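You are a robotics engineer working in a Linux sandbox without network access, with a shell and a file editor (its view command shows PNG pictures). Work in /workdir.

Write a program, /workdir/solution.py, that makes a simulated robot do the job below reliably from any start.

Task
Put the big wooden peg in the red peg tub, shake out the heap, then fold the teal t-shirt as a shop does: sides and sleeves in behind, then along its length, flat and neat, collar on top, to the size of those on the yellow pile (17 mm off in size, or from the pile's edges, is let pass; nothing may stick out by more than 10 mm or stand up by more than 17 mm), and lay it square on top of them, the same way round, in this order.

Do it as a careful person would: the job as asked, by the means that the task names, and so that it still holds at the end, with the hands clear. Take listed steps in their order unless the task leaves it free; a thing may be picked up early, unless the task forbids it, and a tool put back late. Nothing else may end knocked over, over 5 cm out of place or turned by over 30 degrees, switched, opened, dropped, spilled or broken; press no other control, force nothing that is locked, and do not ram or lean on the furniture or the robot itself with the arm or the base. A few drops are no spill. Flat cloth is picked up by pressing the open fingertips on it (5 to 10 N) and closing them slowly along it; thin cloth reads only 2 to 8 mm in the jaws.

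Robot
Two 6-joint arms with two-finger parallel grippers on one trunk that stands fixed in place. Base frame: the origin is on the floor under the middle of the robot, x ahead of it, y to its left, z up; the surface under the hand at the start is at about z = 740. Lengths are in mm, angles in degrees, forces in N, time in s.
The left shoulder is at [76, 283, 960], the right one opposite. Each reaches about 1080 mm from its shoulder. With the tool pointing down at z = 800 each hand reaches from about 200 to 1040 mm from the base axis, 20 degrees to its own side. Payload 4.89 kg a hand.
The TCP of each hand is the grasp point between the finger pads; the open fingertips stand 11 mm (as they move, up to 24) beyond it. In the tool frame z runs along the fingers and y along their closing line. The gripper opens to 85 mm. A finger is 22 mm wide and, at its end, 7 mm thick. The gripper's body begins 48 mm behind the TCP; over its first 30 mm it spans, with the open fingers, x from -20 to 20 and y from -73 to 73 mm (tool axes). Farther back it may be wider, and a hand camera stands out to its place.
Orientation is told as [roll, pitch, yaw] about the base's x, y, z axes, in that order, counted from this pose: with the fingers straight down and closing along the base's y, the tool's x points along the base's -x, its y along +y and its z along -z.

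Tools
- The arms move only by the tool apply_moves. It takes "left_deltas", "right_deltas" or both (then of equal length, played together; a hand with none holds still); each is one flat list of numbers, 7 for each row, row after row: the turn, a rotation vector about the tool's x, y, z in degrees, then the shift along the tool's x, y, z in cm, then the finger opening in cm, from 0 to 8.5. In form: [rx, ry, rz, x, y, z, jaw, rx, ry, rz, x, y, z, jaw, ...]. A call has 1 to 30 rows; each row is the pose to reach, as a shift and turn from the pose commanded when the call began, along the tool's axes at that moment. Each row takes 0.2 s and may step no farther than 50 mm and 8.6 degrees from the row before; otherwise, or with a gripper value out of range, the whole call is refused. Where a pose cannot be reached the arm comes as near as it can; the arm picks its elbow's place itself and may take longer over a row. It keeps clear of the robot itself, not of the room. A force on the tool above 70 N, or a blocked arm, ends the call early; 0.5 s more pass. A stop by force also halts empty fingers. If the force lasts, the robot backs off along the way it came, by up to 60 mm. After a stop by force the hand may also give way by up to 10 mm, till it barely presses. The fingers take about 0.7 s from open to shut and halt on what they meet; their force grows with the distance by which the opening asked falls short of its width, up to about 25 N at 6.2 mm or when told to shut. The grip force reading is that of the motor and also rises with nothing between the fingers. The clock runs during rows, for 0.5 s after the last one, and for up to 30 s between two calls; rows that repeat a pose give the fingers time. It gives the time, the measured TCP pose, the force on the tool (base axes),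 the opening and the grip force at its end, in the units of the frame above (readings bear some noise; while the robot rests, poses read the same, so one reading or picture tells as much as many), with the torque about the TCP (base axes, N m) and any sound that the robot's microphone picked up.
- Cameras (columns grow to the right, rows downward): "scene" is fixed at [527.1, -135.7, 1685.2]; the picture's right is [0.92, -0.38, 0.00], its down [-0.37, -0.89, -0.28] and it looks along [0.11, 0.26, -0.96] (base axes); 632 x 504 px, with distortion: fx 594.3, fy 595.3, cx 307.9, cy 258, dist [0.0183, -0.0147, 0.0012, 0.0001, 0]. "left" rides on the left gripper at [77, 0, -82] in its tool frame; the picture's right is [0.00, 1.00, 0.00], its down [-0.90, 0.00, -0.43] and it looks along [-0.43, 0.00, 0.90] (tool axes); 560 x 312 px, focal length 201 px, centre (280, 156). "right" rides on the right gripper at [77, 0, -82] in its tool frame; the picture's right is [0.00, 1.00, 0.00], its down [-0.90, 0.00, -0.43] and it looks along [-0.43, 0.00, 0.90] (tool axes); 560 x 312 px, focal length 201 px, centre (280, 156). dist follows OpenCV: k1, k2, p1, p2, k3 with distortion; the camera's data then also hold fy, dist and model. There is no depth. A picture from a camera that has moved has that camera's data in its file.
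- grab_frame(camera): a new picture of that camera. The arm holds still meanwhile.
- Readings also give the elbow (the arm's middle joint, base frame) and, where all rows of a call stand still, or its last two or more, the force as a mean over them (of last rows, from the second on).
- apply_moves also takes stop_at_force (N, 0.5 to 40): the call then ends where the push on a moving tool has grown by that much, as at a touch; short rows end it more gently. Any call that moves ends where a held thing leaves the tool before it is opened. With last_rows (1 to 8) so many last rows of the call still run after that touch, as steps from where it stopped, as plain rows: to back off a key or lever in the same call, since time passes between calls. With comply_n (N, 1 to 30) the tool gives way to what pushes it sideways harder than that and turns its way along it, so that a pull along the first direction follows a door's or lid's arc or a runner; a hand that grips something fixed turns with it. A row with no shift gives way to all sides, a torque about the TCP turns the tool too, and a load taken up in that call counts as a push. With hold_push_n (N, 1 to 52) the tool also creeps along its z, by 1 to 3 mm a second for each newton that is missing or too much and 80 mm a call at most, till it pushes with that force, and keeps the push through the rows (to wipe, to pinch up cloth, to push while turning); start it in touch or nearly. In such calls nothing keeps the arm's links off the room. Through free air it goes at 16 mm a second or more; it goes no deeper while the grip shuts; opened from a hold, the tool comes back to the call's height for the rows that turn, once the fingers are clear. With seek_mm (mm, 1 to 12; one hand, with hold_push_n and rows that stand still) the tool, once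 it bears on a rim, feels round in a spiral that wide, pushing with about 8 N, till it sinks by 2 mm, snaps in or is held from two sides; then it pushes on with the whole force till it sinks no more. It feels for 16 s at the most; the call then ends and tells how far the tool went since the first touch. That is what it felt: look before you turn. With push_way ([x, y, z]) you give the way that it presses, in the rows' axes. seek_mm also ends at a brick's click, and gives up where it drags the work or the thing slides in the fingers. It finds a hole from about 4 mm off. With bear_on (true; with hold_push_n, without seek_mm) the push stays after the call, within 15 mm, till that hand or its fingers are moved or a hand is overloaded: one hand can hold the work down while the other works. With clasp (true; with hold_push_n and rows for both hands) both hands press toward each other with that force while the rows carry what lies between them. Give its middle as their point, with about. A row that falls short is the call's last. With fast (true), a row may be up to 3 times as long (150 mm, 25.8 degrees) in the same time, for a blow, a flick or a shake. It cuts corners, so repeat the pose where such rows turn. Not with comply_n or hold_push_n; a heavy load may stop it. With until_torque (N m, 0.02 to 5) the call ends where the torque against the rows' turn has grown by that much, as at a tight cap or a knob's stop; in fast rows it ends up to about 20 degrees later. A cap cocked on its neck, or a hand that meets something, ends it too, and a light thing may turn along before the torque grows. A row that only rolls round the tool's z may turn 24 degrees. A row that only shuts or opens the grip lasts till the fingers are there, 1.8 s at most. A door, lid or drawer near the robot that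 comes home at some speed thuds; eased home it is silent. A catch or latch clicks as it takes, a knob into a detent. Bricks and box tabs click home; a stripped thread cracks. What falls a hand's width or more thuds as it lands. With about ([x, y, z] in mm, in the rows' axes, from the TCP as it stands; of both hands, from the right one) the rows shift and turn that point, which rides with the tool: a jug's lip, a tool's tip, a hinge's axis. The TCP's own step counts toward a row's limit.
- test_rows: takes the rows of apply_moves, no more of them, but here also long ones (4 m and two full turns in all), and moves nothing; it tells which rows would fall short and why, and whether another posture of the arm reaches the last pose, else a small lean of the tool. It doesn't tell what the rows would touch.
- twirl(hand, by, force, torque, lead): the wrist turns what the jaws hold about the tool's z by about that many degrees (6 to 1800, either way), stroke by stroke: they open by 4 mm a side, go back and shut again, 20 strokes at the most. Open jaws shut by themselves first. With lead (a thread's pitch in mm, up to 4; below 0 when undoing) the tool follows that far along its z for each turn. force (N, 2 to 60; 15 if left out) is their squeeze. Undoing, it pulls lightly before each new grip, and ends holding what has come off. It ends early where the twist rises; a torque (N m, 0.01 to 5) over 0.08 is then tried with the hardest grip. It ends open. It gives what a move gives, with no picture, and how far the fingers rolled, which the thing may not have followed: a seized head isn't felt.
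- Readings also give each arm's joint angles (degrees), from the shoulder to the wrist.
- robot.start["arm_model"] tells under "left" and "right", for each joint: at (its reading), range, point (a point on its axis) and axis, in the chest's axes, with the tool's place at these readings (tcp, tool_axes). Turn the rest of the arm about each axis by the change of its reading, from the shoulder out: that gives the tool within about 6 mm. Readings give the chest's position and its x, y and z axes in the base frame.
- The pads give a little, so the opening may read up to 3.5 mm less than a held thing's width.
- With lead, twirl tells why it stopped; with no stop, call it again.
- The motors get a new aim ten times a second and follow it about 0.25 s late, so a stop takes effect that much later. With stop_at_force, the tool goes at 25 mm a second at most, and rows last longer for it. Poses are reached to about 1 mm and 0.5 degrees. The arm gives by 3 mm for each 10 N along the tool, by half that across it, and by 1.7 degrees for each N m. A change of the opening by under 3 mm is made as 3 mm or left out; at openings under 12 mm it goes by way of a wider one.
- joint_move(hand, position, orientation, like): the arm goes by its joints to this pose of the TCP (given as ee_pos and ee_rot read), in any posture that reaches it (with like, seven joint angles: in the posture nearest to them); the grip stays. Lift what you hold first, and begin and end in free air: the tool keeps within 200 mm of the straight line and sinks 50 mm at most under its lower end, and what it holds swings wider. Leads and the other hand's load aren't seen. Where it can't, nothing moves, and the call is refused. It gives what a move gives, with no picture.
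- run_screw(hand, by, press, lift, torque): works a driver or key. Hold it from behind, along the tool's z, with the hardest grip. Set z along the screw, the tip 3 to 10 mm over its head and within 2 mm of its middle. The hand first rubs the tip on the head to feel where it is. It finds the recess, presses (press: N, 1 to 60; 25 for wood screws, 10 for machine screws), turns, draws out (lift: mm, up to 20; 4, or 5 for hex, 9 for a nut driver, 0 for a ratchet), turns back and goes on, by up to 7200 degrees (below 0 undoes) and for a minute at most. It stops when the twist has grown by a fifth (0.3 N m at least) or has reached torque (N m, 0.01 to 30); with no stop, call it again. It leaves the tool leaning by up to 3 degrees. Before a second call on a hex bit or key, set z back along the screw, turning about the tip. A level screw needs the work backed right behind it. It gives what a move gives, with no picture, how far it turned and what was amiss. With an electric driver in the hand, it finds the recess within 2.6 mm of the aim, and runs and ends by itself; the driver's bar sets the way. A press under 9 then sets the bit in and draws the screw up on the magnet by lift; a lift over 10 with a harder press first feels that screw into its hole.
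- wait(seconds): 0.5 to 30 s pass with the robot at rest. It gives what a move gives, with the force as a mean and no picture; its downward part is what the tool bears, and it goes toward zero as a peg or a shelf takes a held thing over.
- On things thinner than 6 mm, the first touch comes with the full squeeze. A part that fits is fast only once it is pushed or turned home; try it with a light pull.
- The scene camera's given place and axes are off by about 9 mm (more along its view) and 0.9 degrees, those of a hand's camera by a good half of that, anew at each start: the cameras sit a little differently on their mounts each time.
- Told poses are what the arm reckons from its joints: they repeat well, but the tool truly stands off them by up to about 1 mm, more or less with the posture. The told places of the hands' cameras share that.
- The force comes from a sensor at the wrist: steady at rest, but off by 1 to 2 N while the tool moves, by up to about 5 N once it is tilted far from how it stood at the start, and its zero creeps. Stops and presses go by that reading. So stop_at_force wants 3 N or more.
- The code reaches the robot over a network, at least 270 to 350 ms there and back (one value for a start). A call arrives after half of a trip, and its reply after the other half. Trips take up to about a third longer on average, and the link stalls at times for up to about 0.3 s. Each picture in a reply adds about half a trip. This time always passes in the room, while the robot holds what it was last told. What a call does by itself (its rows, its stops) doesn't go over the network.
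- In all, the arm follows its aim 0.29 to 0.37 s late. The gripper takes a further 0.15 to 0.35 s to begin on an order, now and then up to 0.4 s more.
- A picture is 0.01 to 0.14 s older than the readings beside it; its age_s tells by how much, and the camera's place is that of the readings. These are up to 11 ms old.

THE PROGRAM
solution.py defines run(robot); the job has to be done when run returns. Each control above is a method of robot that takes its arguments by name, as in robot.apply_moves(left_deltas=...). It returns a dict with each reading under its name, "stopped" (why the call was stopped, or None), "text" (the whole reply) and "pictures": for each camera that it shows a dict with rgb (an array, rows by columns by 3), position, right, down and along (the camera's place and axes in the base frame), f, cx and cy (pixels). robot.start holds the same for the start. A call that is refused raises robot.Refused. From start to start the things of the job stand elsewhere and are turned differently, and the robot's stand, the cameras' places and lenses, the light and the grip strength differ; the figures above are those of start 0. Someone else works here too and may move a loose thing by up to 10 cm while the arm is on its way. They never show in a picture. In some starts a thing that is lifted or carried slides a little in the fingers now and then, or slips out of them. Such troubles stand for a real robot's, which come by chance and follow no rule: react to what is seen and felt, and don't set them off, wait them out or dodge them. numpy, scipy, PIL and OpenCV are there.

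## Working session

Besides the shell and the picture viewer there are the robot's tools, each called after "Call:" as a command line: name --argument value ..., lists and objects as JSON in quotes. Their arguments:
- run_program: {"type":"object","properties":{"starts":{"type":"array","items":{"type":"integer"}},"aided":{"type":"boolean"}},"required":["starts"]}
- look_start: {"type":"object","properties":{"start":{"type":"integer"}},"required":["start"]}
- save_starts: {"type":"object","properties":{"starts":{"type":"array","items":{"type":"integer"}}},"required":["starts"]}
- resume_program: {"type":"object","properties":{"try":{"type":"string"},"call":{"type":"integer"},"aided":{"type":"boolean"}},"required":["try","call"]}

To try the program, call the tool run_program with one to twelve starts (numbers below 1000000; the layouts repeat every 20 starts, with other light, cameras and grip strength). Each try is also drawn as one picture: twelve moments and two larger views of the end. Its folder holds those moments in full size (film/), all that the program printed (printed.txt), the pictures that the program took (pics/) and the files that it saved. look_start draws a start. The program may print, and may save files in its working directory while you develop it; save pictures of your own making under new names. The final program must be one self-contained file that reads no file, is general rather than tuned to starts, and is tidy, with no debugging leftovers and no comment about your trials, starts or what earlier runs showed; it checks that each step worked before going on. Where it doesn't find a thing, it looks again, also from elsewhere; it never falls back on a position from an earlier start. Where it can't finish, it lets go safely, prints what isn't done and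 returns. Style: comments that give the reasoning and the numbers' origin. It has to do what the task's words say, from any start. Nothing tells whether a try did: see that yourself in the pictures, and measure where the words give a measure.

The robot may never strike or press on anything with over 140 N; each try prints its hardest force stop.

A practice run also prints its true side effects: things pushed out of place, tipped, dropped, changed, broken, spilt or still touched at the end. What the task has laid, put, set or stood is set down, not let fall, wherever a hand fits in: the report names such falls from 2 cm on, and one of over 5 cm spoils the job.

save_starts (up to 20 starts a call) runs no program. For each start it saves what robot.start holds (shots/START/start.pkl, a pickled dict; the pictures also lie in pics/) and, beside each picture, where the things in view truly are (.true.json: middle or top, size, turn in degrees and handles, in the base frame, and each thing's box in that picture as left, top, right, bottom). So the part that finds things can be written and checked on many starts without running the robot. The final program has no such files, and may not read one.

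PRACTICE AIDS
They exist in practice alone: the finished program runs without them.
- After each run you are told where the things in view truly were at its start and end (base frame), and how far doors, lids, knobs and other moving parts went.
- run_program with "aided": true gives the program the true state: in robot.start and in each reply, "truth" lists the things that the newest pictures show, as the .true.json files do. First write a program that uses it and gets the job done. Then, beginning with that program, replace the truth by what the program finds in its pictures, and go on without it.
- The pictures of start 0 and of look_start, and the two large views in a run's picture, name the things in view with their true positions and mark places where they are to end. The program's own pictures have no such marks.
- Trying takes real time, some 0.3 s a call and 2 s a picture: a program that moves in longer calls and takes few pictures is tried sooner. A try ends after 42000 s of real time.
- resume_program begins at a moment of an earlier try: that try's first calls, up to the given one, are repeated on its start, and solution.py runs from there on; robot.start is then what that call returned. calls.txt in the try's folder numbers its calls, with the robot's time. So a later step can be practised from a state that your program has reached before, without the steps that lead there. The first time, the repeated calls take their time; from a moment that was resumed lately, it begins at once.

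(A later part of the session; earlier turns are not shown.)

```bash
cd /workdir; ls; ls tries | tail -40; cat dev/pk.py dev/hm.py dev/off.py dev/dry.py
```

```text
dev
pics
runs
shots
solution.py
start0
v
# pk.py PRE: packet on the table and pinch summary
import sys,glob,re,numpy as np
for run in sorted(glob.glob(f'/workdir/runs/{sys.argv[1]}_start*')):
    L=open(run+'/log.txt').read().split('\n'); out=[run[-3:]]
    try:
        i=max(k for k,l in enumerate(L) if l.startswith('== across'))
        s=[l for l in L[:i] if l.startswith('look')][-1]; out.append('strip top %d'%(float(re.search(r"'top_z': ([\d.]+)",s)[1])-740))
        lk=[l for l in L[i:] if l.startswith('look')]; pr=[l for l in L[i:] if l.startswith('profile')][0]
        k=L.index(pr); T=eval(L[k-1][L[k-1].index('{'):])
        m=re.match(r'profile \[([^\]]*)\] (\S+) ends (\[[^\]]*\]) (\[[^\]]*\]) (\[[^\]]*\])',pr); c=np.array(m[1].split(),float); a=np.radians(float(m[2])); ax=np.array([np.cos(a),np.sin(a)])
        u=lambda p:round((np.array(p[:2])-c)@ax)
        out+=['top',round(T['top_z']-740),'hem u',[u(p) for p in T['own_corners'][:2]],'neck',u(T['neck']),'L',m[3],'W',(np.array(eval(m[4]))+eval(m[5])).tolist()]
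        out+=['gaps',re.findall(r'gap ([\d.]+)',[l for l in L[i:] if 'pinched' in l][-1]),re.findall(r'leant gap ([\d.]+)','\n'.join(L)),'h',re.findall(r'pressed ([\d.]+)','\n'.join(L))]
    except Exception as e: out.append(repr(e))
    print(*[str(o).replace("'",'').replace(', ',',') for o in out])
# hm.py PRE starts [tag]: stereo height maps (over the pile top) of the last check pictures
import sys; sys.path.insert(0,'/workdir/dev')
exec(open('/workdir/dev/off.py').read())
import re
pre,ss=sys.argv[1],sys.argv[2].split(','); tag=sys.argv[3] if len(sys.argv)>3 else 'check'
tiles=[]
for s in ss:
    run=f'/workdir/runs/{pre}_start{s}'
    fs=sorted(glob.glob(f'{run}/[0-9]*_{tag}_*.png'))[-4:]
    if not fs: continue
    pics=[K(f) for f in fs]
    t=open(run+'/log.txt').read(); line=[l for l in t.split('\n') if l.startswith('survey')][0]
    m=re.findall(r'centre=array\(\[([^\]]*)\]\), axis=array\(\[([^\]]*)\]\)',line)[2]
    c=np.array([float(x) for x in m[0].split(',')]); pos=np.array([p.position[:2] for p in pics]); 
    ax=unit(pos[1]-pos[0]+pos[2]-pos[3]); c=pos.mean(0)
    g=Grid(c,(135,125),800,1.5,ax)
    h,q=sweep(pics,g,np.arange(785,862,1.5),win=6)
    rgb=np.zeros(g.shape+(3,)); 
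    # ortho picture at the measured heights
    cells=np.stack(np.indices(g.shape),-1); P3=np.dstack([g.place(cells),ndimage.median_filter(h,7)])
    d=np.array([np.linalg.norm(P3[...,:2]-p.position[:2],axis=2) for p in pics]).argmin(0)
    for k,p in enumerate(pics):
        px=p.pixels(P3).astype(np.float32); v=cv2.remap(p.rgb,px[...,0],px[...,1],cv2.INTER_LINEAR); rgb[d==k]=v[d==k]
    teal=ndimage.binary_erosion(ndimage.binary_fill_holes(is_teal(rgb.astype(np.float32))),iterations=4)
    hm=ndimage.median_filter(h,5)-791
    print(s,'pct 10/50/90/99',np.percentile(hm[teal],[10,50,90,99]).round(),'true top',json.load(open(fs[-1][:-3]+'json'))['tee']['top_z']-791)
    a=hcol(hm,0,60); a[~ndimage.binary_dilation(teal,iterations=4)]//=4
    im=np.vstack([bgr(rgb,1.0),a]); im=cv2.resize(im,None,fx=1.4,fy=1.4); cv2.putText(im,s,(3,14),0,0.5,(0,255,255),1); tiles.append(im)
n=6
rows=[np.hstack(tiles[i:i+n]+[tiles[0]*0]*(n-len(tiles[i:i+n]) if len(tiles)>n else 0)) for i in range(0,len(tiles),n)]
cv2.imwrite('/workdir/v/a.png',np.vstack(rows))
import sys,glob,json,os,time,pickle; sys.path.insert(0,'/workdir/dev')
import lib0
from lib0 import sheet
for f in ('core','camera','find','cloth'):
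    if os.path.exists(f'/workdir/dev/{f}.py'): exec(open(f'/workdir/dev/{f}.py').read())
def log(*a): print(*a)
np.set_printoptions(suppress=True,linewidth=200)
RUNS=sorted(glob.glob('/workdir/runs/01[01]_start*'),key=lambda s:s[-3:])
def P(run,tag,hand,jaw=85,mounts=None):
    d=lib0.load(f'{run}/{tag}_{hand}.png'); p=Picture.of(d,jaw)
    return p if mounts is None else p.corrected(mounts[hand])
def TR(run,tag,hand): return json.load(open(f'{run}/{tag}_{hand}.json'))['truth']
def bgr(rgb,gain=None):
    g=110/max(np.median(rgb[...,0]),1) if gain is None else gain
    return np.clip(rgb[::-1,::-1,::-1]*g*1.3,0,255).astype(np.uint8).copy()
def K(f):
    d=lib0.load(f); return Picture.of(d,d['jaw']).corrected(d['mount'])
def sweep(pics,grid,zs,win=7,pairs=None):
    cost=[]
    for z in zs:
        vs=[]
        for p in pics:
            rgb,ok=replace(grid,z=z).view(p); L=np.log(rgb.sum(2)+20); L=blur(L,0.7/grid.step)-blur(L,4/grid.step); vs.append((L,ok))
        s=0; n=1e-6
        for i,j in pairs or combinations(range(len(pics)),2):
            a,b=vs[i][0],vs[j][0]; ok=vs[i][1]&vs[j][1]; w=win/grid.step
            a=np.tanh(a/0.03); b=np.tanh(b/0.03)
            s=s+ok*blur(a*b,w)/np.sqrt(blur(a*a,w)*blur(b*b,w)+1e-9); n=n+ok
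        cost.append(s/n)
    cost=np.array(cost); return np.array(zs)[cost.argmax(0)],cost.max(0)
def hcol(h,lo,hi): return cv2.applyColorMap(np.clip((h[::-1,::-1]-lo)*255/(hi-lo),0,255).astype(np.uint8),cv2.COLORMAP_TURBO)
# dry run: ideal arms, paper-fold cloth, synthetic top views. usage: dry.py [layouts]
import sys,os,re,traceback,time; sys.path.insert(0,'/workdir/dev')
os.environ['OMP_NUM_THREADS']='1'; os.environ['OPENBLAS_NUM_THREADS']='1'
import numpy as np, cv2
cv2.setNumThreads(1)
from scipy.spatial.transform import Rotation as Rot
os.chdir('/workdir')
from lib0 import start,truth
from known import PILE
FRONT=[520,470,370,320,520,520,320,470,370,420,420,320,370,370,420,470,420,420,470,520]
O0=(0,3,4,7,8,9,11,12,15,16,17)
D=np.diag([-1.,1,-1]); H=('left','right')
hd=lambda a:np.array([np.cos(np.radians(a)),np.sin(np.radians(a))]); lf=lambda v:np.array([-v[1],v[0]])
def dense(poly):
    poly=np.array(poly,float); g=np.mgrid[-300:500:2.,-300:300:2.].reshape(2,-1).T
    from matplotlib.path import Path
    return g[Path(poly).contains_points(g)]
def dense(poly):
    m=np.zeros((500,400),np.uint8); cv2.fillPoly(m,[np.round((np.array(poly,float)[:,::-1]+(400,400))/2).astype(np.int32)],1)
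    return np.argwhere(m)*2.-400
half=[(0,52),(45,135),(108,230),(172,182),(165,153),(435,150)]
SHIRT=dense([(25,0)]+half+[(u,-v) for u,v in half[::-1]])
class Fake:
    class Refused(Exception): pass
    def __init__(s,i,ns):
        s.i=i; s.start=start(i); s.T=truth(i); s.ns=ns; s.r=dict(s.start); s.t=0; s.minclr=999; s.bad=0; s.calls=0; s.minobs=999
        s.peg=np.array(s.T['big wooden peg']['centre'][:2]),s.T['big wooden peg']['yaw']
        t=s.T['red peg tub']; s.tub=ns['Box'](np.array(t['centre'][:2]),hd(t['yaw']+90),140,90,780)
        s.pile=ns['Box'](np.array(PILE[i][:2]),hd(PILE[i][2]),218,183,791)
        c=np.array(s.T['teal t-shirt']['centre'][:2]); sg=1 if i in O0 else -1
        s.cloth=c+sg*dense([(104,70),(40,80),(-30,60),(-60,0),(-112,-72),(-50,-100),(20,-95),(85,-30)]); s.sun=None
        s.held={}; s.state='heap'; s.high=0; s.tips={}
    def apply_moves(s,**k):
        f=3 if k.get('fast') else 1; seq={}; s.calls+=1; ns=s.ns
        for h in H:
            p=np.array(s.r[h+'_ee_pos']);R=Rot.from_euler('xyz',s.r[h+'_ee_rot'],degrees=True).as_matrix()@D
            rows=np.array(k.get(h+'_deltas',[0]*6+[min(s.r.get(h+'_jaw',85),85)/10])).reshape(-1,7); assert len(rows)<=30
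            prev=np.zeros(7); seq[h]=[]
            for r in rows:
                assert np.linalg.norm(r[3:6]-prev[3:6])<=5*f and np.degrees((Rot.from_rotvec(prev[:3],degrees=True).inv()*Rot.from_rotvec(r[:3],degrees=True)).magnitude())<=8.6*f and 0<=r[6]<=8.5,(h,r,prev)
                prev=r; seq[h].append((p+R@r[3:6]*10,R@Rot.from_rotvec(r[:3],degrees=True).as_matrix(),r[6]*10))
        n=max(map(len,seq.values())); s.t+=0.9; s.r['stopped']=None; s.r['text']=''
        for i in range(n):
            P={}; s.t+=0.2
            for h in seq:
                p,R,j=seq[h][min(i,len(seq[h])-1)]
                s.r[h+'_ee_pos']=list(p); s.r[h+'_ee_rot']=list(Rot.from_matrix(R@D).as_euler('xyz',degrees=True)); s.r[h+'_jaw']=j
                A=ns['Arms'].__new__(ns['Arms']); A.reply=s.r; P[h]=A.measured(h,ns['Pose'](np.zeros(3),jaw=j,yaw=s.tips[h].yaw if h in s.tips else 0))
                tip=P[h].tip; s.tips[h]=P[h]
                if j<1 and h not in s.held and s.r[h+'_finger_gap']>10 and tip[2]<860:
                    if np.linalg.norm(tip[:2]-s.peg[0])<8 and tip[2]<750: s.held[h]='peg'
                    elif np.linalg.norm(s.cloth-tip[:2],axis=1).min()<8 and 'hold_push_n' in k: s.held[h]=tip[:2].copy(); s.high=0
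                if h in s.held: s.high=max(s.high,tip[2])
                s.r[h+'_finger_gap']=max(j,0 if h not in s.held else 18 if isinstance(s.held[h],str) else 4)
                floor=791 if s.pile.distance(tip[None]*[1,1,0])[0]<0 else 746 if s.tub.distance(tip[None]*[1,1,0])[0]<0 else 740
                if k.get('stop_at_force') and tip[2]<floor: s.r['stopped']='force'; s.r[h+'_ee_pos'][2]+=floor-tip[2]
                pts=ns['hand_points'](P[h]); o=min(s.tub.distance(pts).min(),s.pile.distance(pts).min())
                if ns['DEV']['stage'] not in('survey',) and o<min(s.minobs-3,0) and floor==740: s.minobs=o; s.say('obstacle %.0f'%o,P)
            if k.get('stop_at_force') and len(s.held)==2 and np.linalg.norm(P['left'].tip-P['right'].tip)>(268 if s.state=='hem' else 465): s.r['stopped']='force'
            rel=[h for h in s.held if s.r[h+'_jaw']>20]
            if rel: s.release(rel,P)
            st=ns['STRETCH']; ns['STRETCH']=816; c=ns['arm_clearance'](P); ns['STRETCH']=st
            if c<48 and c<s.minclr-3 and s.bad<3: s.bad+=1; s.say('clr %.0f'%c,P)
            s.minclr=min(s.minclr,c)
            if s.r['stopped']: break
        if 'hold_push_n' in k and s.ns['DEV']['stage']=='pile':
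            for h in H:
                if h+'_deltas' in k and s.r[h+'_jaw']>40 and 748<s.tips[h].tip[2]<760: s.r[h+'_ee_pos'][2]-=s.tips[h].tip[2]-743
        s.r['t']=round(s.t,1)
        return dict(s.r)
    def say(s,w,P): print('  L%d %s t%.0f %s'%(s.i,s.ns['DEV']['stage'],s.t,w),[(np.round(p.tip).astype(int).tolist(),round(p.yaw),np.round(p.lean).astype(int).tolist()) for p in P.values()])
    def release(s,rel,P):
        a=[s.held.pop(h) for h in rel]
        if isinstance(a[0],str): s.peg=P[rel[0]].tip[:2],P[rel[0]].yaw; return
        a=np.mean(a,axis=0); b=np.mean([P[h].tip[:2] for h in rel],axis=0)
        if len(rel)==2:
            ac=P['left'].tip[:2]-P['right'].tip[:2]; w=np.linalg.norm(ac); ac/=w; fw=-lf(ac)
        if s.ns['DEV']['stage'] in('pile','hang','laid','open'):
            q=SHIRT[(SHIRT[:,0]<222)&(abs(SHIRT[:,1])<90)]; s.cloth=b+fw*(48-q[:,:1])+ac*q[:,1:]; s.state='done'
        elif s.high>1050 and w>350:
            q=SHIRT[SHIRT[:,0]>88]; s.cloth=b+fw*(q[:,:1]-108)+ac*q[:,1:]; s.state='hem'
            s.sun=b+fw*10 if s.i not in O0 else None
            if os.environ.get('FLIP'): s.sun=b+fw*10 if s.i in O0 else None
        elif s.high>1050:
            s.cloth=b+fw*(SHIRT[:,:1]-400)+ac*SHIRT[:,1:]; s.sun=None; s.state='flat'
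        else:
            n=(a-b)/np.linalg.norm(a-b); m=(a+b)/2-n*(10 if len(rel)==2 else 0); d=(s.cloth-m)@n
            near=np.ones(len(d),bool) if len(rel)==2 else abs((s.cloth-a)@lf(n))<150
            s.cloth=s.cloth-2*(np.maximum(d,0)*near)[:,None]*n
    def wait(s,seconds): return dict(s.r)
    def grab_frame(s,camera):
        s.t+=0.6; d=dict(s.start['pictures'][camera])
        if camera!='scene':
            R=Rot.from_euler('xyz',s.r[camera+'_ee_rot'],degrees=True).as_matrix()@D
            d.update(position=np.array(s.r[camera+'_ee_pos'])+R@[77,0,-82],right=R@[0,1,0],down=R@[-.903,0,-.43],along=R@[-.43,0,.903])
        return dict(pictures={camera:d})
    def top_view(s,pictures,grid):
        ns=s.ns; seen=s.real(pictures,grid)[1]; pl=grid.place(np.indices(grid.shape).transpose(1,2,0))
        im=np.zeros(grid.shape+(3,),np.float32); im[:]=(140,103,70)
        inb=lambda b:(abs(b.local(pl))<(b.length/2,b.width/2)).all(2)
        im[inb(s.tub)]=(160,70,65); im[inb(s.pile)]=(200,165,80)
        r=np.linalg.norm(pl-s.pile.place(90,0),axis=2); im[(abs(r-40)<3)&inb(s.pile)]*=0.7
        pb=ns['Box'](s.peg[0],hd(s.peg[1]),90,18); bar=inb(pb); im*=1-0.6*ns['blur'](bar,7/grid.step)[...,None]
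        q=pb.local(pl); im[bar&(abs(q[...,1])>-0.17*(q[...,0]+3))]=(190,150,100)
        m=np.zeros(grid.shape,np.uint8); c=np.round(grid.cell(s.cloth)).astype(int); c=c[(c>=0).all(1)&(c<grid.shape).all(1)]; m[c[:,0],c[:,1]]=1
        m=cv2.morphologyEx(m,cv2.MORPH_CLOSE,np.ones((5,5),np.uint8)); im[m>0]=(65,105,100)
        if s.sun is not None: im[np.linalg.norm(pl-s.sun,axis=2)<24]=230
        return im,seen
def one(i):
    ns={'__name__':'sol'}; import types; mod=types.ModuleType('sol'); sys.modules['sol']=mod; ns=mod.__dict__
    exec(compile(open('/workdir/solution.py').read(),'/workdir/solution.py','exec'),ns)
    f=Fake(i,ns); os.makedirs(f'/tmp/dry/{i}',exist_ok=True); os.chdir(f'/tmp/dry/{i}'); os.system('rm -f *')
    ns.setdefault('DEV',{'stage':'?'})
    f.real=ns['top_view']; ns['top_view']=f.top_view; ns['calibrate']=lambda *a:{h:np.zeros(6) for h in H}
    ns['find_front_edge']=lambda *a:ns['Box'](np.array([FRONT[i]+10.,0]),hd(0)); ns['keep']=lambda *a:ns['DEV'].update(n=ns['DEV']['n']+1)
    t=time.process_time(); ns['print']=lambda *a,**k:print(*a,**k) if k or 'Not' in str(a[0]) else None
    try: ns['run'](f)
    except Exception: print(i,[l.strip()[:150] for l in traceback.format_exc().split('\n') if 'solution.py' in l or 'Error' in l][-3:])
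    os.chdir('/workdir'); L=open(f'/tmp/dry/{i}/log.txt').read()
    print('L%d %s t %.0f calls %d cpu %.0f clr %.0f'%(i,f.state,f.t,f.calls,time.process_time()-t,f.minclr),re.findall('MISHAP (.*)',L)[:2],flush=True)
if __name__=='__main__':
    from multiprocessing import Pool
    with Pool(os.cpu_count(),maxtasksperchild=1) as p: p.map(one,[int(a) for a in sys.argv[1:]] or range(20),chunksize=1)ls: cannot access 'tries': No such file or directory
```

```bash
cd /workdir && ls runs | tr '\n' ' ' | tail -c 1200; echo; df -h /workdir | tail -1; python3 dev/hm.py 020 261,262,264,265,266,267,269,270,271,274,276 first; python3 dev/pk.py 020
```

```text
123 013_start124 013_start125 013_start126 013_start127 013_start128 013_start129 013_start130 013_start131 014_start141 014_start143 014_start145 014_start150 014_start152 014_start153 014_start154 014_start155 014_start156 014_start157 014_start158 014_start159 015_start160 015_start161 015_start162 015_start163 015_start165 015_start166 015_start167 015_start169 015_start171 015_start173 015_start176 015_start177 016_start181 016_start182 016_start183 016_start186 016_start187 016_start188 016_start189 016_start190 016_start191 016_start192 016_start196 016_start197 017_start200 017_start202 017_start203 017_start204 017_start205 017_start207 017_start209 017_start212 017_start213 017_start214 017_start216 017_start217 018_start220 018_start221 018_start224 018_start226 018_start228 018_start230 018_start231 018_start232 018_start235 018_start237 018_start238 018_start239 019_start241 019_start242 019_start243 019_start244 019_start245 019_start247 019_start249 019_start250 019_start251 019_start253 019_start254 019_start256 020_start261 020_start262 020_start264 020_start265 020_start266 020_start267 020_start269 020_start270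 020_start271 020_start273 020_start274 020_start276 
/dev/vda        252G  4.3G   77G   6% /
261 pct 10/50/90/99 [22. 30. 36. 38.] true top 38.0
262 pct 10/50/90/99 [26. 30. 34. 42.] true top 45.0
264 pct 10/50/90/99 [20. 27. 32. 36.] true top 37.0
265 pct 10/50/90/99 [22. 28. 32. 39.] true top 38.0
266 pct 10/50/90/99 [21. 34. 54. 58.] true top 60.0
267 pct 10/50/90/99 [16. 30. 38. 42.] true top 43.0
269 pct 10/50/90/99 [26. 30. 39. 60.] true top 41.0
270 pct 10/50/90/99 [22. 28. 36. 60.] true top 40.0
271 pct 10/50/90/99 [20. 27. 34. 38.] true top 40.0
274 pct 10/50/90/99 [24. 32. 36. 39.] true top 40.0
276 pct 10/50/90/99 [21. 27. 33. 38.] true top 38.0
261 strip top 41 top 58 hem u [53,44] neck 16 L [236,234,228] W [184,185,187,185,185,183,181] gaps [3.5,3.1] [7.0,6.6] h [7.6,7.7]
262 strip top 44 top 54 hem u [28,47] neck 16 L [224,232,232] W [182,184,187,186,188,189,188] gaps [5.6,4.8] [6.8,6.8] h [8.1,9.0]
264 strip top 30 top 46 hem u [43,36] neck 2 L [226,230,226] W [171,178,181,182,184,184,183] gaps [6.4,5.3] [6.9,8.1] h [12.1,8.6]
265 strip top 32 top 50 hem u [28,25] neck 11 L [218,221,221] W [180,180,178,178,178,180] gaps [4.9,2.7] [8.0,5.3] h [9.7,8.2]
266 strip top 33 top 49 hem u [18,19] neck 32 L [226,229,228] W [175,180,184,184,182,180,179] gaps [4.8,4.8] [6.4,7.6] h [9.9,7.5]
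267 strip top 41 top 55 hem u [66,41] neck 7 L [232,234,231] W [186,187,188,187,186,186,186] gaps [2.8,2.4] [7.6,6.9] h [6.7,8.8]
269 strip top 29 top 54 hem u [42,53] neck 12 L [225,231,227] W [184,187,188,189,189,191,190] gaps [2.4,2.4] [5.6,5.6] h [8.2,10.6]
270 strip top 40 top 61 hem u [25,33] neck 17 L [221,226,225] W [180,182,183,182,181,182,179] gaps [3.1,3.6] [6.8,6.0] h [10.7,8.6]
271 strip top 52 top 57 hem u [32,35] neck 6 L [225,229,224] W [184,186,187,186,185,188,186] gaps [3.2,4.4] [7.2,6.8] h [7.8,8.3]
273 ValueError(max() iterable argument is empty)
274 strip top 36 top 47 hem u [44,41] neck 17 L [230,232,231] W [182,184,185,185,189,191,189] gaps [6.4,3.6] [7.6,6.8] h [8.1,9.7]
276 strip top 35 top 53 hem u [46,45] neck 11 L [227,234,231] W [184,188,187,187,185,185,183] gaps [3.3,3.0] [7.8,6.7] h [9.3,8.5]
```

View /workdir/v/a.png

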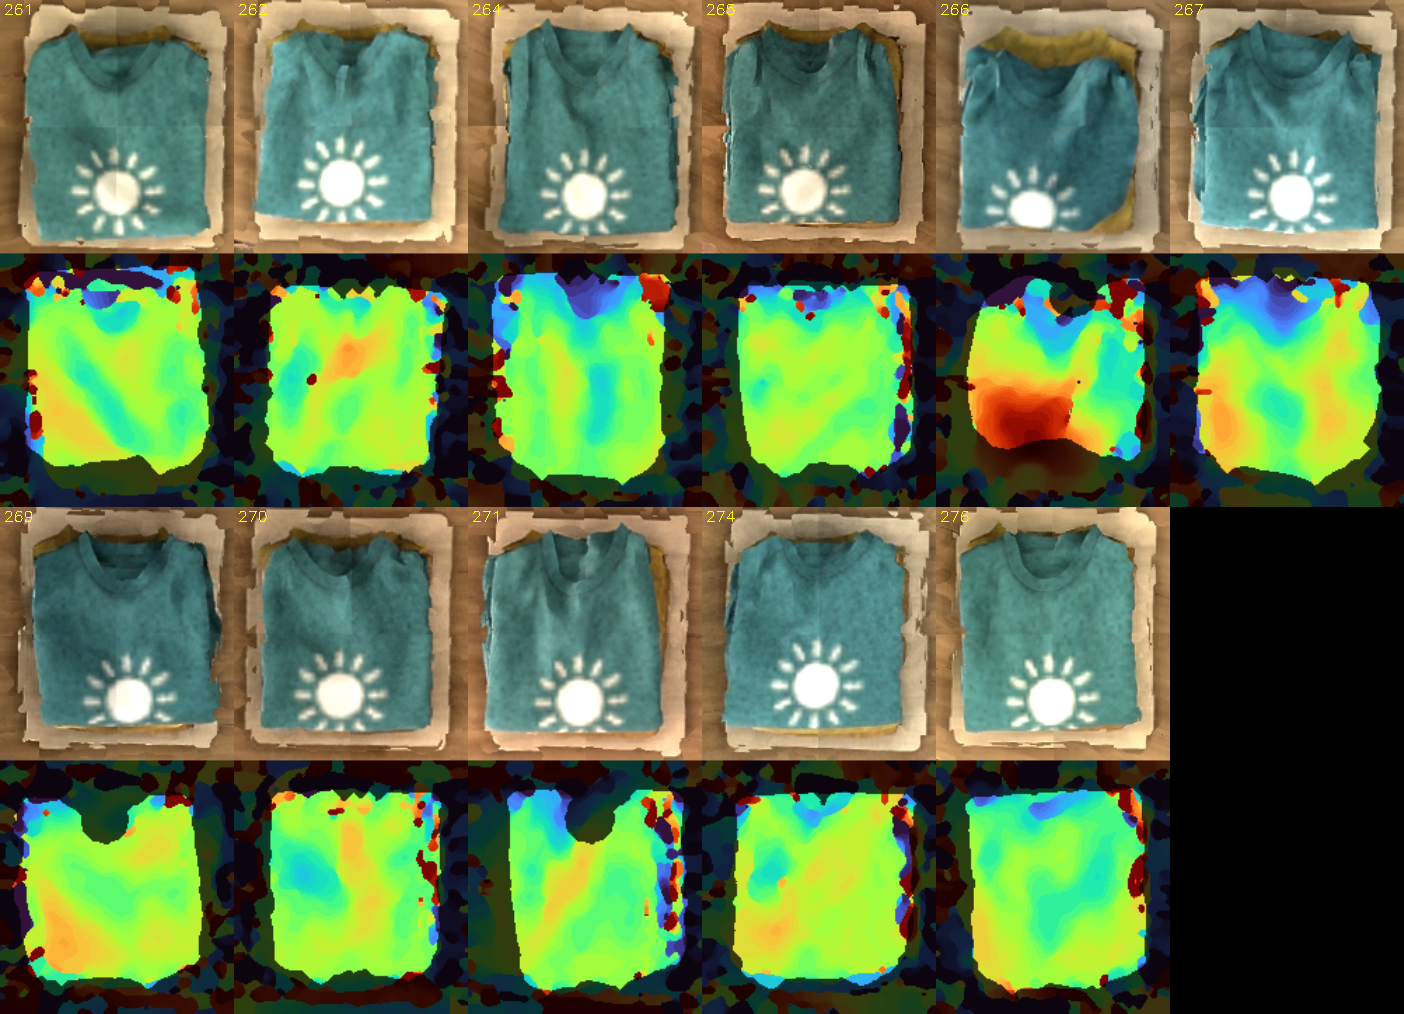

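```bash
cd /workdir && grep -H "MISHAP\|not arrived" runs/01[3-9]_*/log.txt runs/020_*/log.txt | grep -v "push\|force" | cut -c1-170 | head -40; echo; grep -c "in tub" runs/01[3-9]_*/log.txt runs/020_*/log.txt | grep -v ":2$"; echo; grep -c "== spread" runs/01[5-9]_*/log.txt runs/020_*/log.txt | grep -v ":3$"; cat runs/020_start276/log.txt | cut -c1-190 | grep -v "^look" | head -70
```

```text
runs/013_start121/log.txt:MISHAP the hands cannot get at the cloth
runs/013_start121/log.txt:MISHAP the hands cannot get at the cloth
runs/013_start121/log.txt:MISHAP the hands cannot get at the cloth
runs/013_start122/log.txt:MISHAP the hands cannot get at the cloth
runs/013_start125/log.txt:MISHAP the hands cannot get at the cloth
runs/013_start125/log.txt:MISHAP the hands cannot get at the cloth
runs/013_start126/log.txt:MISHAP the sides do not stay folded
runs/013_start127/log.txt:MISHAP the sides do not stay folded
runs/013_start128/log.txt:MISHAP the hands cannot get at the cloth
runs/013_start130/log.txt:MISHAP the hands cannot get at the cloth
runs/013_start130/log.txt:MISHAP the hands cannot get at the cloth
runs/014_start145/log.txt:MISHAP the hands cannot get at the cloth
runs/015_start160/log.txt:  not arrived: stopped in row 9 (left hand): the held thing left the tool; the commanded pose is now the measured one ["left joints allow a turn
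runs/015_start165/log.txt:  not arrived: stopped in row 10 (left hand): the held thing left the tool; the commanded pose is now the measured one ["left joints allow a tur
runs/015_start165/log.txt:  not arrived: None ["left joints allow a turn about the tool's z of: [90.0, -250.0]", "right joints allow a turn about the tool's z of: [230.0,
runs/015_start165/log.txt:  not arrived: stopped in row 5 (left hand): the held thing left the tool; the commanded pose is now the measured one ["left joints allow a turn
runs/015_start165/log.txt:MISHAP the shoulders cannot be pinched
runs/015_start166/log.txt:MISHAP the hem cannot be pinched
runs/015_start177/log.txt:  not arrived: stopped in row 4 (left hand): the held thing left the tool; the commanded pose is now the measured one ["left joints allow a turn
runs/015_start177/log.txt:MISHAP the shoulders cannot be pinched
runs/016_start187/log.txt:MISHAP the hem cannot be pinched
runs/017_start207/log.txt:  not arrived: stopped in row 6 (left hand): the held thing left the tool; the commanded pose is now the measured one ["left joints allow a turn
runs/017_start207/log.txt:  not arrived: stopped in row 10 (left hand): the held thing left the tool; the commanded pose is now the measured one ["left joints allow a tur
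runs/017_start212/log.txt:MISHAP the cloth slipped out of a hand
runs/017_start216/log.txt:  not arrived: None ['right hand out of reach, approached as far as the arm can: row 13 (row 13: the arm would meet the other arm; short by 28.0
runs/017_start216/log.txt:MISHAP an arm was held up
runs/018_start231/log.txt:  not arrived: None ['right hand out of reach, approached as far as the arm can: row 13 (row 13: the arm would meet the other arm; short by 16.0
runs/018_start231/log.txt:MISHAP an arm was held up
runs/019_start244/log.txt:  not arrived: stopped in row 5 (left hand): the held thing left the tool; the commanded pose is now the measured one ["left joints allow a turn
runs/019_start249/log.txt:  not arrived: None ['right hand out of reach, approached as far as the arm can: row 12 (row 12: the arm would meet the other arm; short by 6.0 
runs/019_start249/log.txt:MISHAP an arm was held up
runs/019_start251/log.txt:  not arrived: None ['right hand out of reach, approached as far as the arm can: row 13 (row 13: the arm would meet the other arm; short by 16.0
runs/019_start251/log.txt:MISHAP an arm was held up
runs/019_start251/log.txt:  not arrived: stopped in row 5 (right hand): the held thing left the tool; the commanded pose is now the measured one ["left joints allow a tur
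runs/019_start254/log.txt:  not arrived: None ['right hand out of reach, approached as far as the arm can: row 13 (row 13: the arm would meet the other arm; short by 15.0
runs/019_start254/log.txt:MISHAP an arm was held up
runs/019_start256/log.txt:  not arrived: None ['right hand out of reach, approached as far as the arm can: row 13 (row 13: the arm would meet the other arm; short by 30.0
runs/019_start256/log.txt:MISHAP an arm was held up
runs/020_start261/log.txt:  not arrived: None ["left joints allow a turn about the tool's z of: [100.0, -240.0]", "right joints allow a turn about the tool's z of: [240.0
runs/020_start265/log.txt:  not arrived: None ["left joints allow a turn about the tool's z of: [120.0, -220.0]", "right joints allow a turn about the tool's z of: [280.0

runs/013_start126/log.txt:1
runs/015_start160/log.txt:3
runs/017_start204/log.txt:1
runs/017_start207/log.txt:4

runs/015_start165/log.txt:4
runs/017_start200/log.txt:4
runs/017_start204/log.txt:0
runs/020_start273/log.txt:4
calibrated 595 221 0.26 [ 0.   0.6 -0.1 -1.6  0.6  0.   1.  -0.1  0.3 10.4 -3.  -6.3]
  not arrived: stopped in row 10 (left hand): the force on the tool changed by as much as was asked; the commanded pose now lies on the row's line, as far along as the tool got ["left joints
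  not arrived: stopped in row 10 (left hand): the force on the tool changed by as much as was asked; the commanded pose now lies on the row's line, as far along as the tool got ["left joints
  not arrived: stopped in row 8 (right hand): the force on the tool changed by as much as was asked; the commanded pose now lies on the row's line, as far along as the tool got ["right joint
  not arrived: stopped in row 9 (right hand): the force on the tool changed by as much as was asked; the commanded pose now lies on the row's line, as far along as the tool got ["right joint
survey 740.0 Box(centre=array([431.,   0.]), axis=array([1., 0.]), length=0.0, width=0.0, top=0.0) Box(centre=array([647.9, 466.5]), axis=array([0.9, 0.5]), length=151.94117736816406, width=
layout 16 SWEEP,HEM_SWEEP,STROKE 1 1 16
in tub 0 Box(centre=array([645.7, 468.1]), axis=array([0.9, 0.4]), length=141.19708251953125, width=91.59563446044922, top=np.float64(780.0))
  not arrived: stopped in row 11 (left hand): the force on the tool changed by as much as was asked; the commanded pose now lies on the row's line, as far along as the tool got ["left joints
in tub 1531 Box(centre=array([645.7, 467.9]), axis=array([0.9, 0.4]), length=141.0211181640625, width=91.29638671875, top=np.float64(780.0))
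bench Box(centre=array([447., 120.]), axis=array([1., 0.]), length=0.0, width=0.0, top=0.0) 44.08727010354408
== spread 77.6
hem None print 0.0
    pinched t 88.9 w237 | l [738, 101, 741] y-90 l[0, 0] F[1.8, 0.2, 5.6] gap 1.9 | r [560, 0, 740] y120 l[0, 0] F[-2.6, -0.8, 8.5] gap 2.2 clr 57
    carried t 92.2 w318 | l [731, -39, 1119] y-119 l[0, -5] F[0.0, 0.3, 0.0] gap 1.9 | r [525, -40, 1119] y91 l[6, 6] F[0.1, -0.2, -0.7] gap 2.2 clr 66
    carried t 100.9 w474 | l [878, -37, 1119] y-119 l[20, -16] F[-2.0, 1.7, -0.4] gap 1.9 | r [378, -42, 1118] y91 l[6, 6] F[3.0, -0.5, 0.4] gap 2.2 clr 137
taut at 500
    carried t 103.8 w541 | l [876, -38, 1111] y-119 l[21, -12] F[-1.8, 1.3, 0.2] gap 1.9 | r [385, -41, 1111] y91 l[0, 0] F[1.1, 0.1, 0.1] gap 2.2 clr 120
  not arrived: None ['right hand out of reach, approached as far as the arm can: row 13 (row 13: the arm would meet the other arm; short by 28.0 mm and 3.0 degrees)', "left joints allow a tu
    carried t 108.8 w707 | l [886, 200, 807] y-120 l[4, 0] F[-1.5, 0.5, -0.1] gap 1.9 | r [396, 177, 826] y91 l[-3, 12] F[0.9, -0.3, 0.9] gap 2.2 clr 55
MISHAP an arm was held up
== spread 114.0
hem Box(centre=array([651.3, -47.8]), axis=array([-0.1,  1. ]), length=0.0, width=np.float64(297.32368704601015), top=0.0) print 1714.5
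    pinched t 126.8 w909 | l [518, -45, 741] y6 l[0, 0] F[0.5, -1.3, 6.2] gap 3.0 | r [783, -17, 739] y6 l[0, 0] F[0.3, -2.9, 9.3] gap 2.2 clr 68
    carried t 132.8 w1110 | l [448, 255, 1203] y-90 l[0, 0] F[0.4, 0.0, 0.1] gap 3.0 | r [451, -13, 1204] y-90 l[0, 0] F[0.2, -0.3, -0.8] gap 2.2 clr 123
  not arrived: stopped in row 10 (right hand): the force on the tool changed by as much as was asked; the commanded pose now lies on the row's line, as far along as the tool got ["left joint
    carried t 135.8 w1190 | l [449, 274, 1202] y-90 l[0, 0] F[-0.8, -3.1, 0.5] gap 3.0 | r [451, -31, 1203] y-90 l[0, 0] F[0.2, 2.7, 0.0] gap 2.2 clr 160
taut at 305
    carried t 138.6 w1259 | l [439, 270, 1200] y-90 l[0, 0] F[-0.2, -1.5, 0.8] gap 3.0 | r [442, -30, 1201] y-90 l[0, 0] F[0.0, 2.1, 0.2] gap 2.2 clr 154
    carried t 144.3 w1415 | l [850, 270, 753] y-91 l[0, 0] F[-0.7, -1.1, 0.7] gap 3.0 | r [847, -30, 750] y-91 l[0, 0] F[0.5, 2.1, 0.6] gap 2.2 clr 155
== spread 148.7
flat? 438 [[155.0, 156.0, 155.0, 155.0, 154.0, 153.0, 152.0], [162.0, 161.0, 162.0, 162.0, 162.0, 162.0, 160.0]] [207. 228.] 1.8 1.6
== sides 154.7
fold side -1.0 220.0 93 [('l', array([ 385., -155.]), 2, array([0., 0.]), array([  1., -32.])), ('r', array([ 117., -242.]), 2, array([0., 0.]), array([  2., -15.]))]
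    pinched t 164.7 w1601 | l [829, -3, 741] y2 l[0, 0] F[0.8, -0.4, 6.7] gap 2.2 | r [565, -97, 740] y2 l[0, 0] F[0.1, -3.0, 7.6] gap 3.7 clr 115
    carried t 168.3 w1703 | l [825, 90, 757] y2 l[1, -32] F[0.2, 1.9, 1.0] gap 2.2 | r [555, 168, 764] y2 l[2, -15] F[0.2, 0.8, -0.1] gap 3.3 clr 63
profile [446.7 120. ] 1.8 ends [432, 433, 439] [177, 214, 214, 207, 193, 162, 161, 160, 160, 160, 159, 157, 156] [84, 86, 86, 86, 87, 88, 87, 88, 87, 87, 86, 85, 84]
fold side 1.0 162.0 97 [('l', array([385., 150.]), 2, array([-4., -0.]), array([-2., 29.])), ('r', array([113., 208.]), 2, array([12.,  0.]), array([-2., 30.]))]
    pinched t 191.7 w1918 | l [828, 267, 741] y2 l[-4, 0] F[0.7, 3.1, 6.5] gap 3.7 | r [555, 317, 743] y2 l[12, 0] F[0.4, 2.8, 8.6] gap 4.1 clr 62
    carried t 194.6 w2011 | l [830, 192, 758] y2 l[-2, 29] F[-1.9, -1.6, 1.0] gap 2.2 | r [559, 126, 763] y2 l[-2, 30] F[0.6, -0.4, 1.6] gap 3.7 clr 99
profile [447.4 122. ] 1.8 ends [437, 432, 438] [97, 97, 97, 95, 93, 93, 93, 92, 90, 92, 92, 91, 90] [84, 87, 87, 88, 88, 89, 90, 89, 89, 89, 88, 88, 86]
== across 203.8
    pinched t 210.5 w2239 | l [859, 200, 743] y-89 l[0, 0] F[2.0, 0.3, 5.0] gap 3.3 | r [866, 73, 746] y91 l[0, 24] F[1.4, -0.2, 6.5] gap 3.0 clr 88
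    carried t 216.4 w2428 | l [500, 178, 769] y-89 l[45, -9] F[-2.4, 1.0, 0.2] gap 3.0 | r [498, 80, 771] y91 l[46, 17] F[2.8, 0.4, 0.7] gap 3.0 clr 58
profile [447.3 127.6] 1.0 ends [227, 234, 231] [92, 94, 93, 93, 91, 90, 88] [92, 94, 94, 94, 94, 95, 95]
== pile 234.7
shoulders [('l', array([50., 78.]), -155, array([ 2., -3.])), ('r', array([ 55., -80.]), 165, array([1., 4.]))]
      l pressed 9.3 gap 55.5 tilt 4 in 9.5 out 5.0 Fz 5.2 Fout 1.2 arm 45 
      l shut gap 8.1 tilt 30 in 8.7 out 1.1 Fz 3.8 Fout 3.4 arm 72 
      l leant gap 7.8 tilt 38 in 12.0 out 2.9 Fz 0.7 Fout 1.9 arm 206 
      r pressed 8.5 gap 55.5 tilt 4 in 8.7 out 4.2 Fz 4.2 Fout 0.5 arm 32 
      r shut gap 7.0 tilt 29 in 7.9 out 1.2 Fz 6.5 Fout 1.9 arm -25 
      r leant gap 6.7 tilt 38 in 10.4 out 2.0 Fz 3.1 Fout 1.0 arm -68 
    carried t 264.6 w3411 | l [623, 187, 997] y-90 l[0, -54] F[-1.0, 2.7, 0.6] gap 7.8 | r [625, 71, 998] y90 l[1, 55] F[0.8, -0.9, 1.1] gap 6.7 clr 110
  not arrived: stopped in row 11 (right hand): the force on the tool changed by as much as was asked; the commanded pose now lies on the row's line, as far along as the tool got ["left joint
    carried t 267.7 w3501 | l [623, 202, 997] y-90 l[0, -54] F[-0.7, 0.8, 1.0] gap 7.8 | r [626, 55, 997] y90 l[1, 55] F[0.8, 2.1, 1.5] gap 6.7 clr 142
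taut at 147
wider 14.0
    carried t 270.7 w3587 | l [623, 208, 998] y-90 l[0, -54] F[-0.6, -2.1, 0.3] gap 7.8 | r [625, 48, 997] y90 l[1, 55] F[1.5, 4.8, 1.0] gap 6.3 clr 154
taut at 159
wider 20.2
    carried t 276.7 w3778 | l [467, -247, 998] y-71 l[17, -52] F[0.6, 0.1, 0.9] gap 7.0 | r [517, -395, 997] y109 l[-18, 51] F[-1.1, 2.6, 1.2] gap 6.3 clr 150
    carried t 281.5 w3962 | l [663, -180, 812] y-6 l[-4, -42] F[1.3, -1.1, 1.5] gap 7.8 | r [713, -327, 811] y34 l[-24, 34] F[-2.3, 2.6, 1.4] gap 6.7 clr 137
== first 287.3
FIRST {'far': [102, 96, 107], 'near': [113, 114, 109], 'left': [92, 92, 94, 96, 96, 95, 93], 'right': [97, 96, 95, 94, 93, 91, 89], 'top': 829.0}
    touch t 304.5 w4210 | l [665, -223, 808] y-71 l[13, -31] F[0.6, 1.3, 1.5] gap 0.0 | r [686, -292, 806] y109 l[-10, 36] F[0.5, 0.4, 3.5] gap 0.0 clr 60
    smoothed t 306.6 w4285 | l [653, -198, 809] y-71 l[10, -29] F[6.5, -14.8, 1.4] gap 0.0 | r [696, -316, 806] y109 l[-10, 28] F[-6.0, 17.5, 3.9] gap 0.0 clr 112
== check 309.0
FINAL {'far': [100, 102, 97], 'near': [114, 112, 103], 'left': [95, 99, 103, 107, 110, 109, 106], 'right': [95, 95, 93, 91, 87, 81, 71], 'top': 829.0}
```

```bash
cd /workdir && for r in 015_start160 017_start207 019_start244 019_start251 017_start212; do echo "--- $r"; grep -B2 -A2 "held thing\|slipped" runs/$r/log.txt | cut -c1-150 | grep -v "^look"; done; grep -h -A1 "meet the other" runs/01[7-9]_*/log.txt runs/020_*/log.txt | grep carried | cut -c1-170
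```

```text
--- 015_start160
layout 0 BITE 20 6
in tub 0 Box(centre=array([664.2, 272. ]), axis=array([-1. ,  0.2]), length=140.61279296875, width=91.32616424560547, top=np.float64(779.5001827700714
  not arrived: stopped in row 9 (left hand): the held thing left the tool; the commanded pose is now the measured one ["left joints allow a turn about
in tub 0 Box(centre=array([664.1, 272. ]), axis=array([-1. ,  0.2]), length=140.4732208251953, width=91.24005126953125, top=np.float64(779.50018277007
  not arrived: stopped in row 11 (left hand): the force on the tool changed by as much as was asked; the commanded pose now lies on the row's line, as
--- 017_start207
layout 7 PHI 62 RELEASE 0 ('left', 'right')
in tub 0 Box(centre=array([722. , 332.8]), axis=array([1. , 0.1]), length=141.2060546875, width=91.57530975341797, top=np.float64(780.3000365540811))
  not arrived: stopped in row 6 (left hand): the held thing left the tool; the commanded pose is now the measured one ["left joints allow a turn about
in tub 0 Box(centre=array([722.4, 332.9]), axis=array([1. , 0.1]), length=141.43557739257812, width=91.79191589355469, top=np.float64(780.300036554081
  not arrived: stopped in row 10 (left hand): the held thing left the tool; the commanded pose is now the measured one ["left joints allow a turn abou
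in tub 0 Box(centre=array([722.5, 332.5]), axis=array([1. , 0.1]), length=141.6854705810547, width=92.66096496582031, top=np.float64(780.3000365540811
  not arrived: stopped in row 11 (left hand): the force on the tool changed by as much as was asked; the commanded pose now lies on the row's line, as
--- 019_start244
shoulders [('l', array([54., 77.]), -167, array([ 1., -3.])), ('r', array([ 54., -75.]), 163, array([1., 3.]))]
      l pressed 8.0 gap 60.1 tilt 4 in 8.4 out 4.1 Fz 6.0 Fout -0.1 arm 23 
  not arrived: stopped in row 5 (left hand): the held thing left the tool; the commanded pose is now the measured one ["left joints allow a turn about
--- 019_start251
      l leant gap 7.1 tilt 38 in 10.5 out 1.8 Fz 1.0 Fout 1.4 arm 142 
      r pressed 8.4 gap 59.6 tilt 4 in 8.6 out 4.3 Fz 5.9 Fout -0.3 arm 21 
  not arrived: stopped in row 5 (right hand): the held thing left the tool; the commanded pose is now the measured one ["left joints allow a turn abou
--- 017_start212
    pinched t 186.8 w1863 | l [821, 89, 742] y-88 l[0, 0] F[1.9, 0.7, 7.0] gap 3.9 | r [827, -51, 743] y92 l[0, 4] F[2.5, 0.6, 6.8] gap 1.6 clr 59
    carried t 192.3 w2016 | l [434, 74, 764] y-88 l[40, -1] F[-0.1, -0.1, 0.8] gap 3.7 | r [437, -66, 764] y92 l[41, 6] F[1.3, 3.6, 0.9] gap 0.0 clr 6
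MISHAP the cloth slipped out of a hand
    carried t 99.2 w639 | l [883, 201, 808] y-121 l[4, 0] F[-1.2, -0.9, 0.5] gap 1.9 | r [393, 179, 827] y92 l[-4, 12] F[1.3, -0.2, 0.0] gap 1.9 clr 57
    carried t 101.0 w984 | l [886, 169, 810] y-123 l[4, 0] F[-2.0, 0.4, 0.1] gap 2.0 | r [396, 159, 819] y90 l[-1, 11] F[0.4, 0.2, -0.8] gap 2.0 clr 55
    carried t 126.8 w693 | l [886, 175, 833] y-120 l[4, -4] F[-1.7, 0.2, 0.3] gap 2.1 | r [395, 172, 837] y92 l[-2, 11] F[1.3, 0.2, -1.4] gap 2.1 clr 51
    carried t 101.7 w635 | l [885, 169, 808] y-121 l[4, 0] F[-1.6, -0.3, -0.2] gap 2.0 | r [395, 159, 818] y89 l[-1, 11] F[1.3, -0.5, 0.6] gap 2.4 clr 56
    carried t 99.1 w593 | l [883, 177, 808] y-90 l[4, 0] F[-1.3, -0.5, -0.6] gap 1.9 | r [393, 170, 816] y62 l[-4, 11] F[0.6, 0.2, -0.1] gap 1.9 clr 53
    carried t 105.4 w642 | l [883, 202, 808] y-121 l[4, 0] F[-0.6, -0.1, -0.6] gap 2.1 | r [395, 177, 828] y93 l[-3, 12] F[0.6, 0.0, -0.3] gap 2.1 clr 57
    carried t 108.8 w707 | l [886, 200, 807] y-120 l[4, 0] F[-1.5, 0.5, -0.1] gap 1.9 | r [396, 177, 826] y91 l[-3, 12] F[0.9, -0.3, 0.9] gap 2.2 clr 55
```

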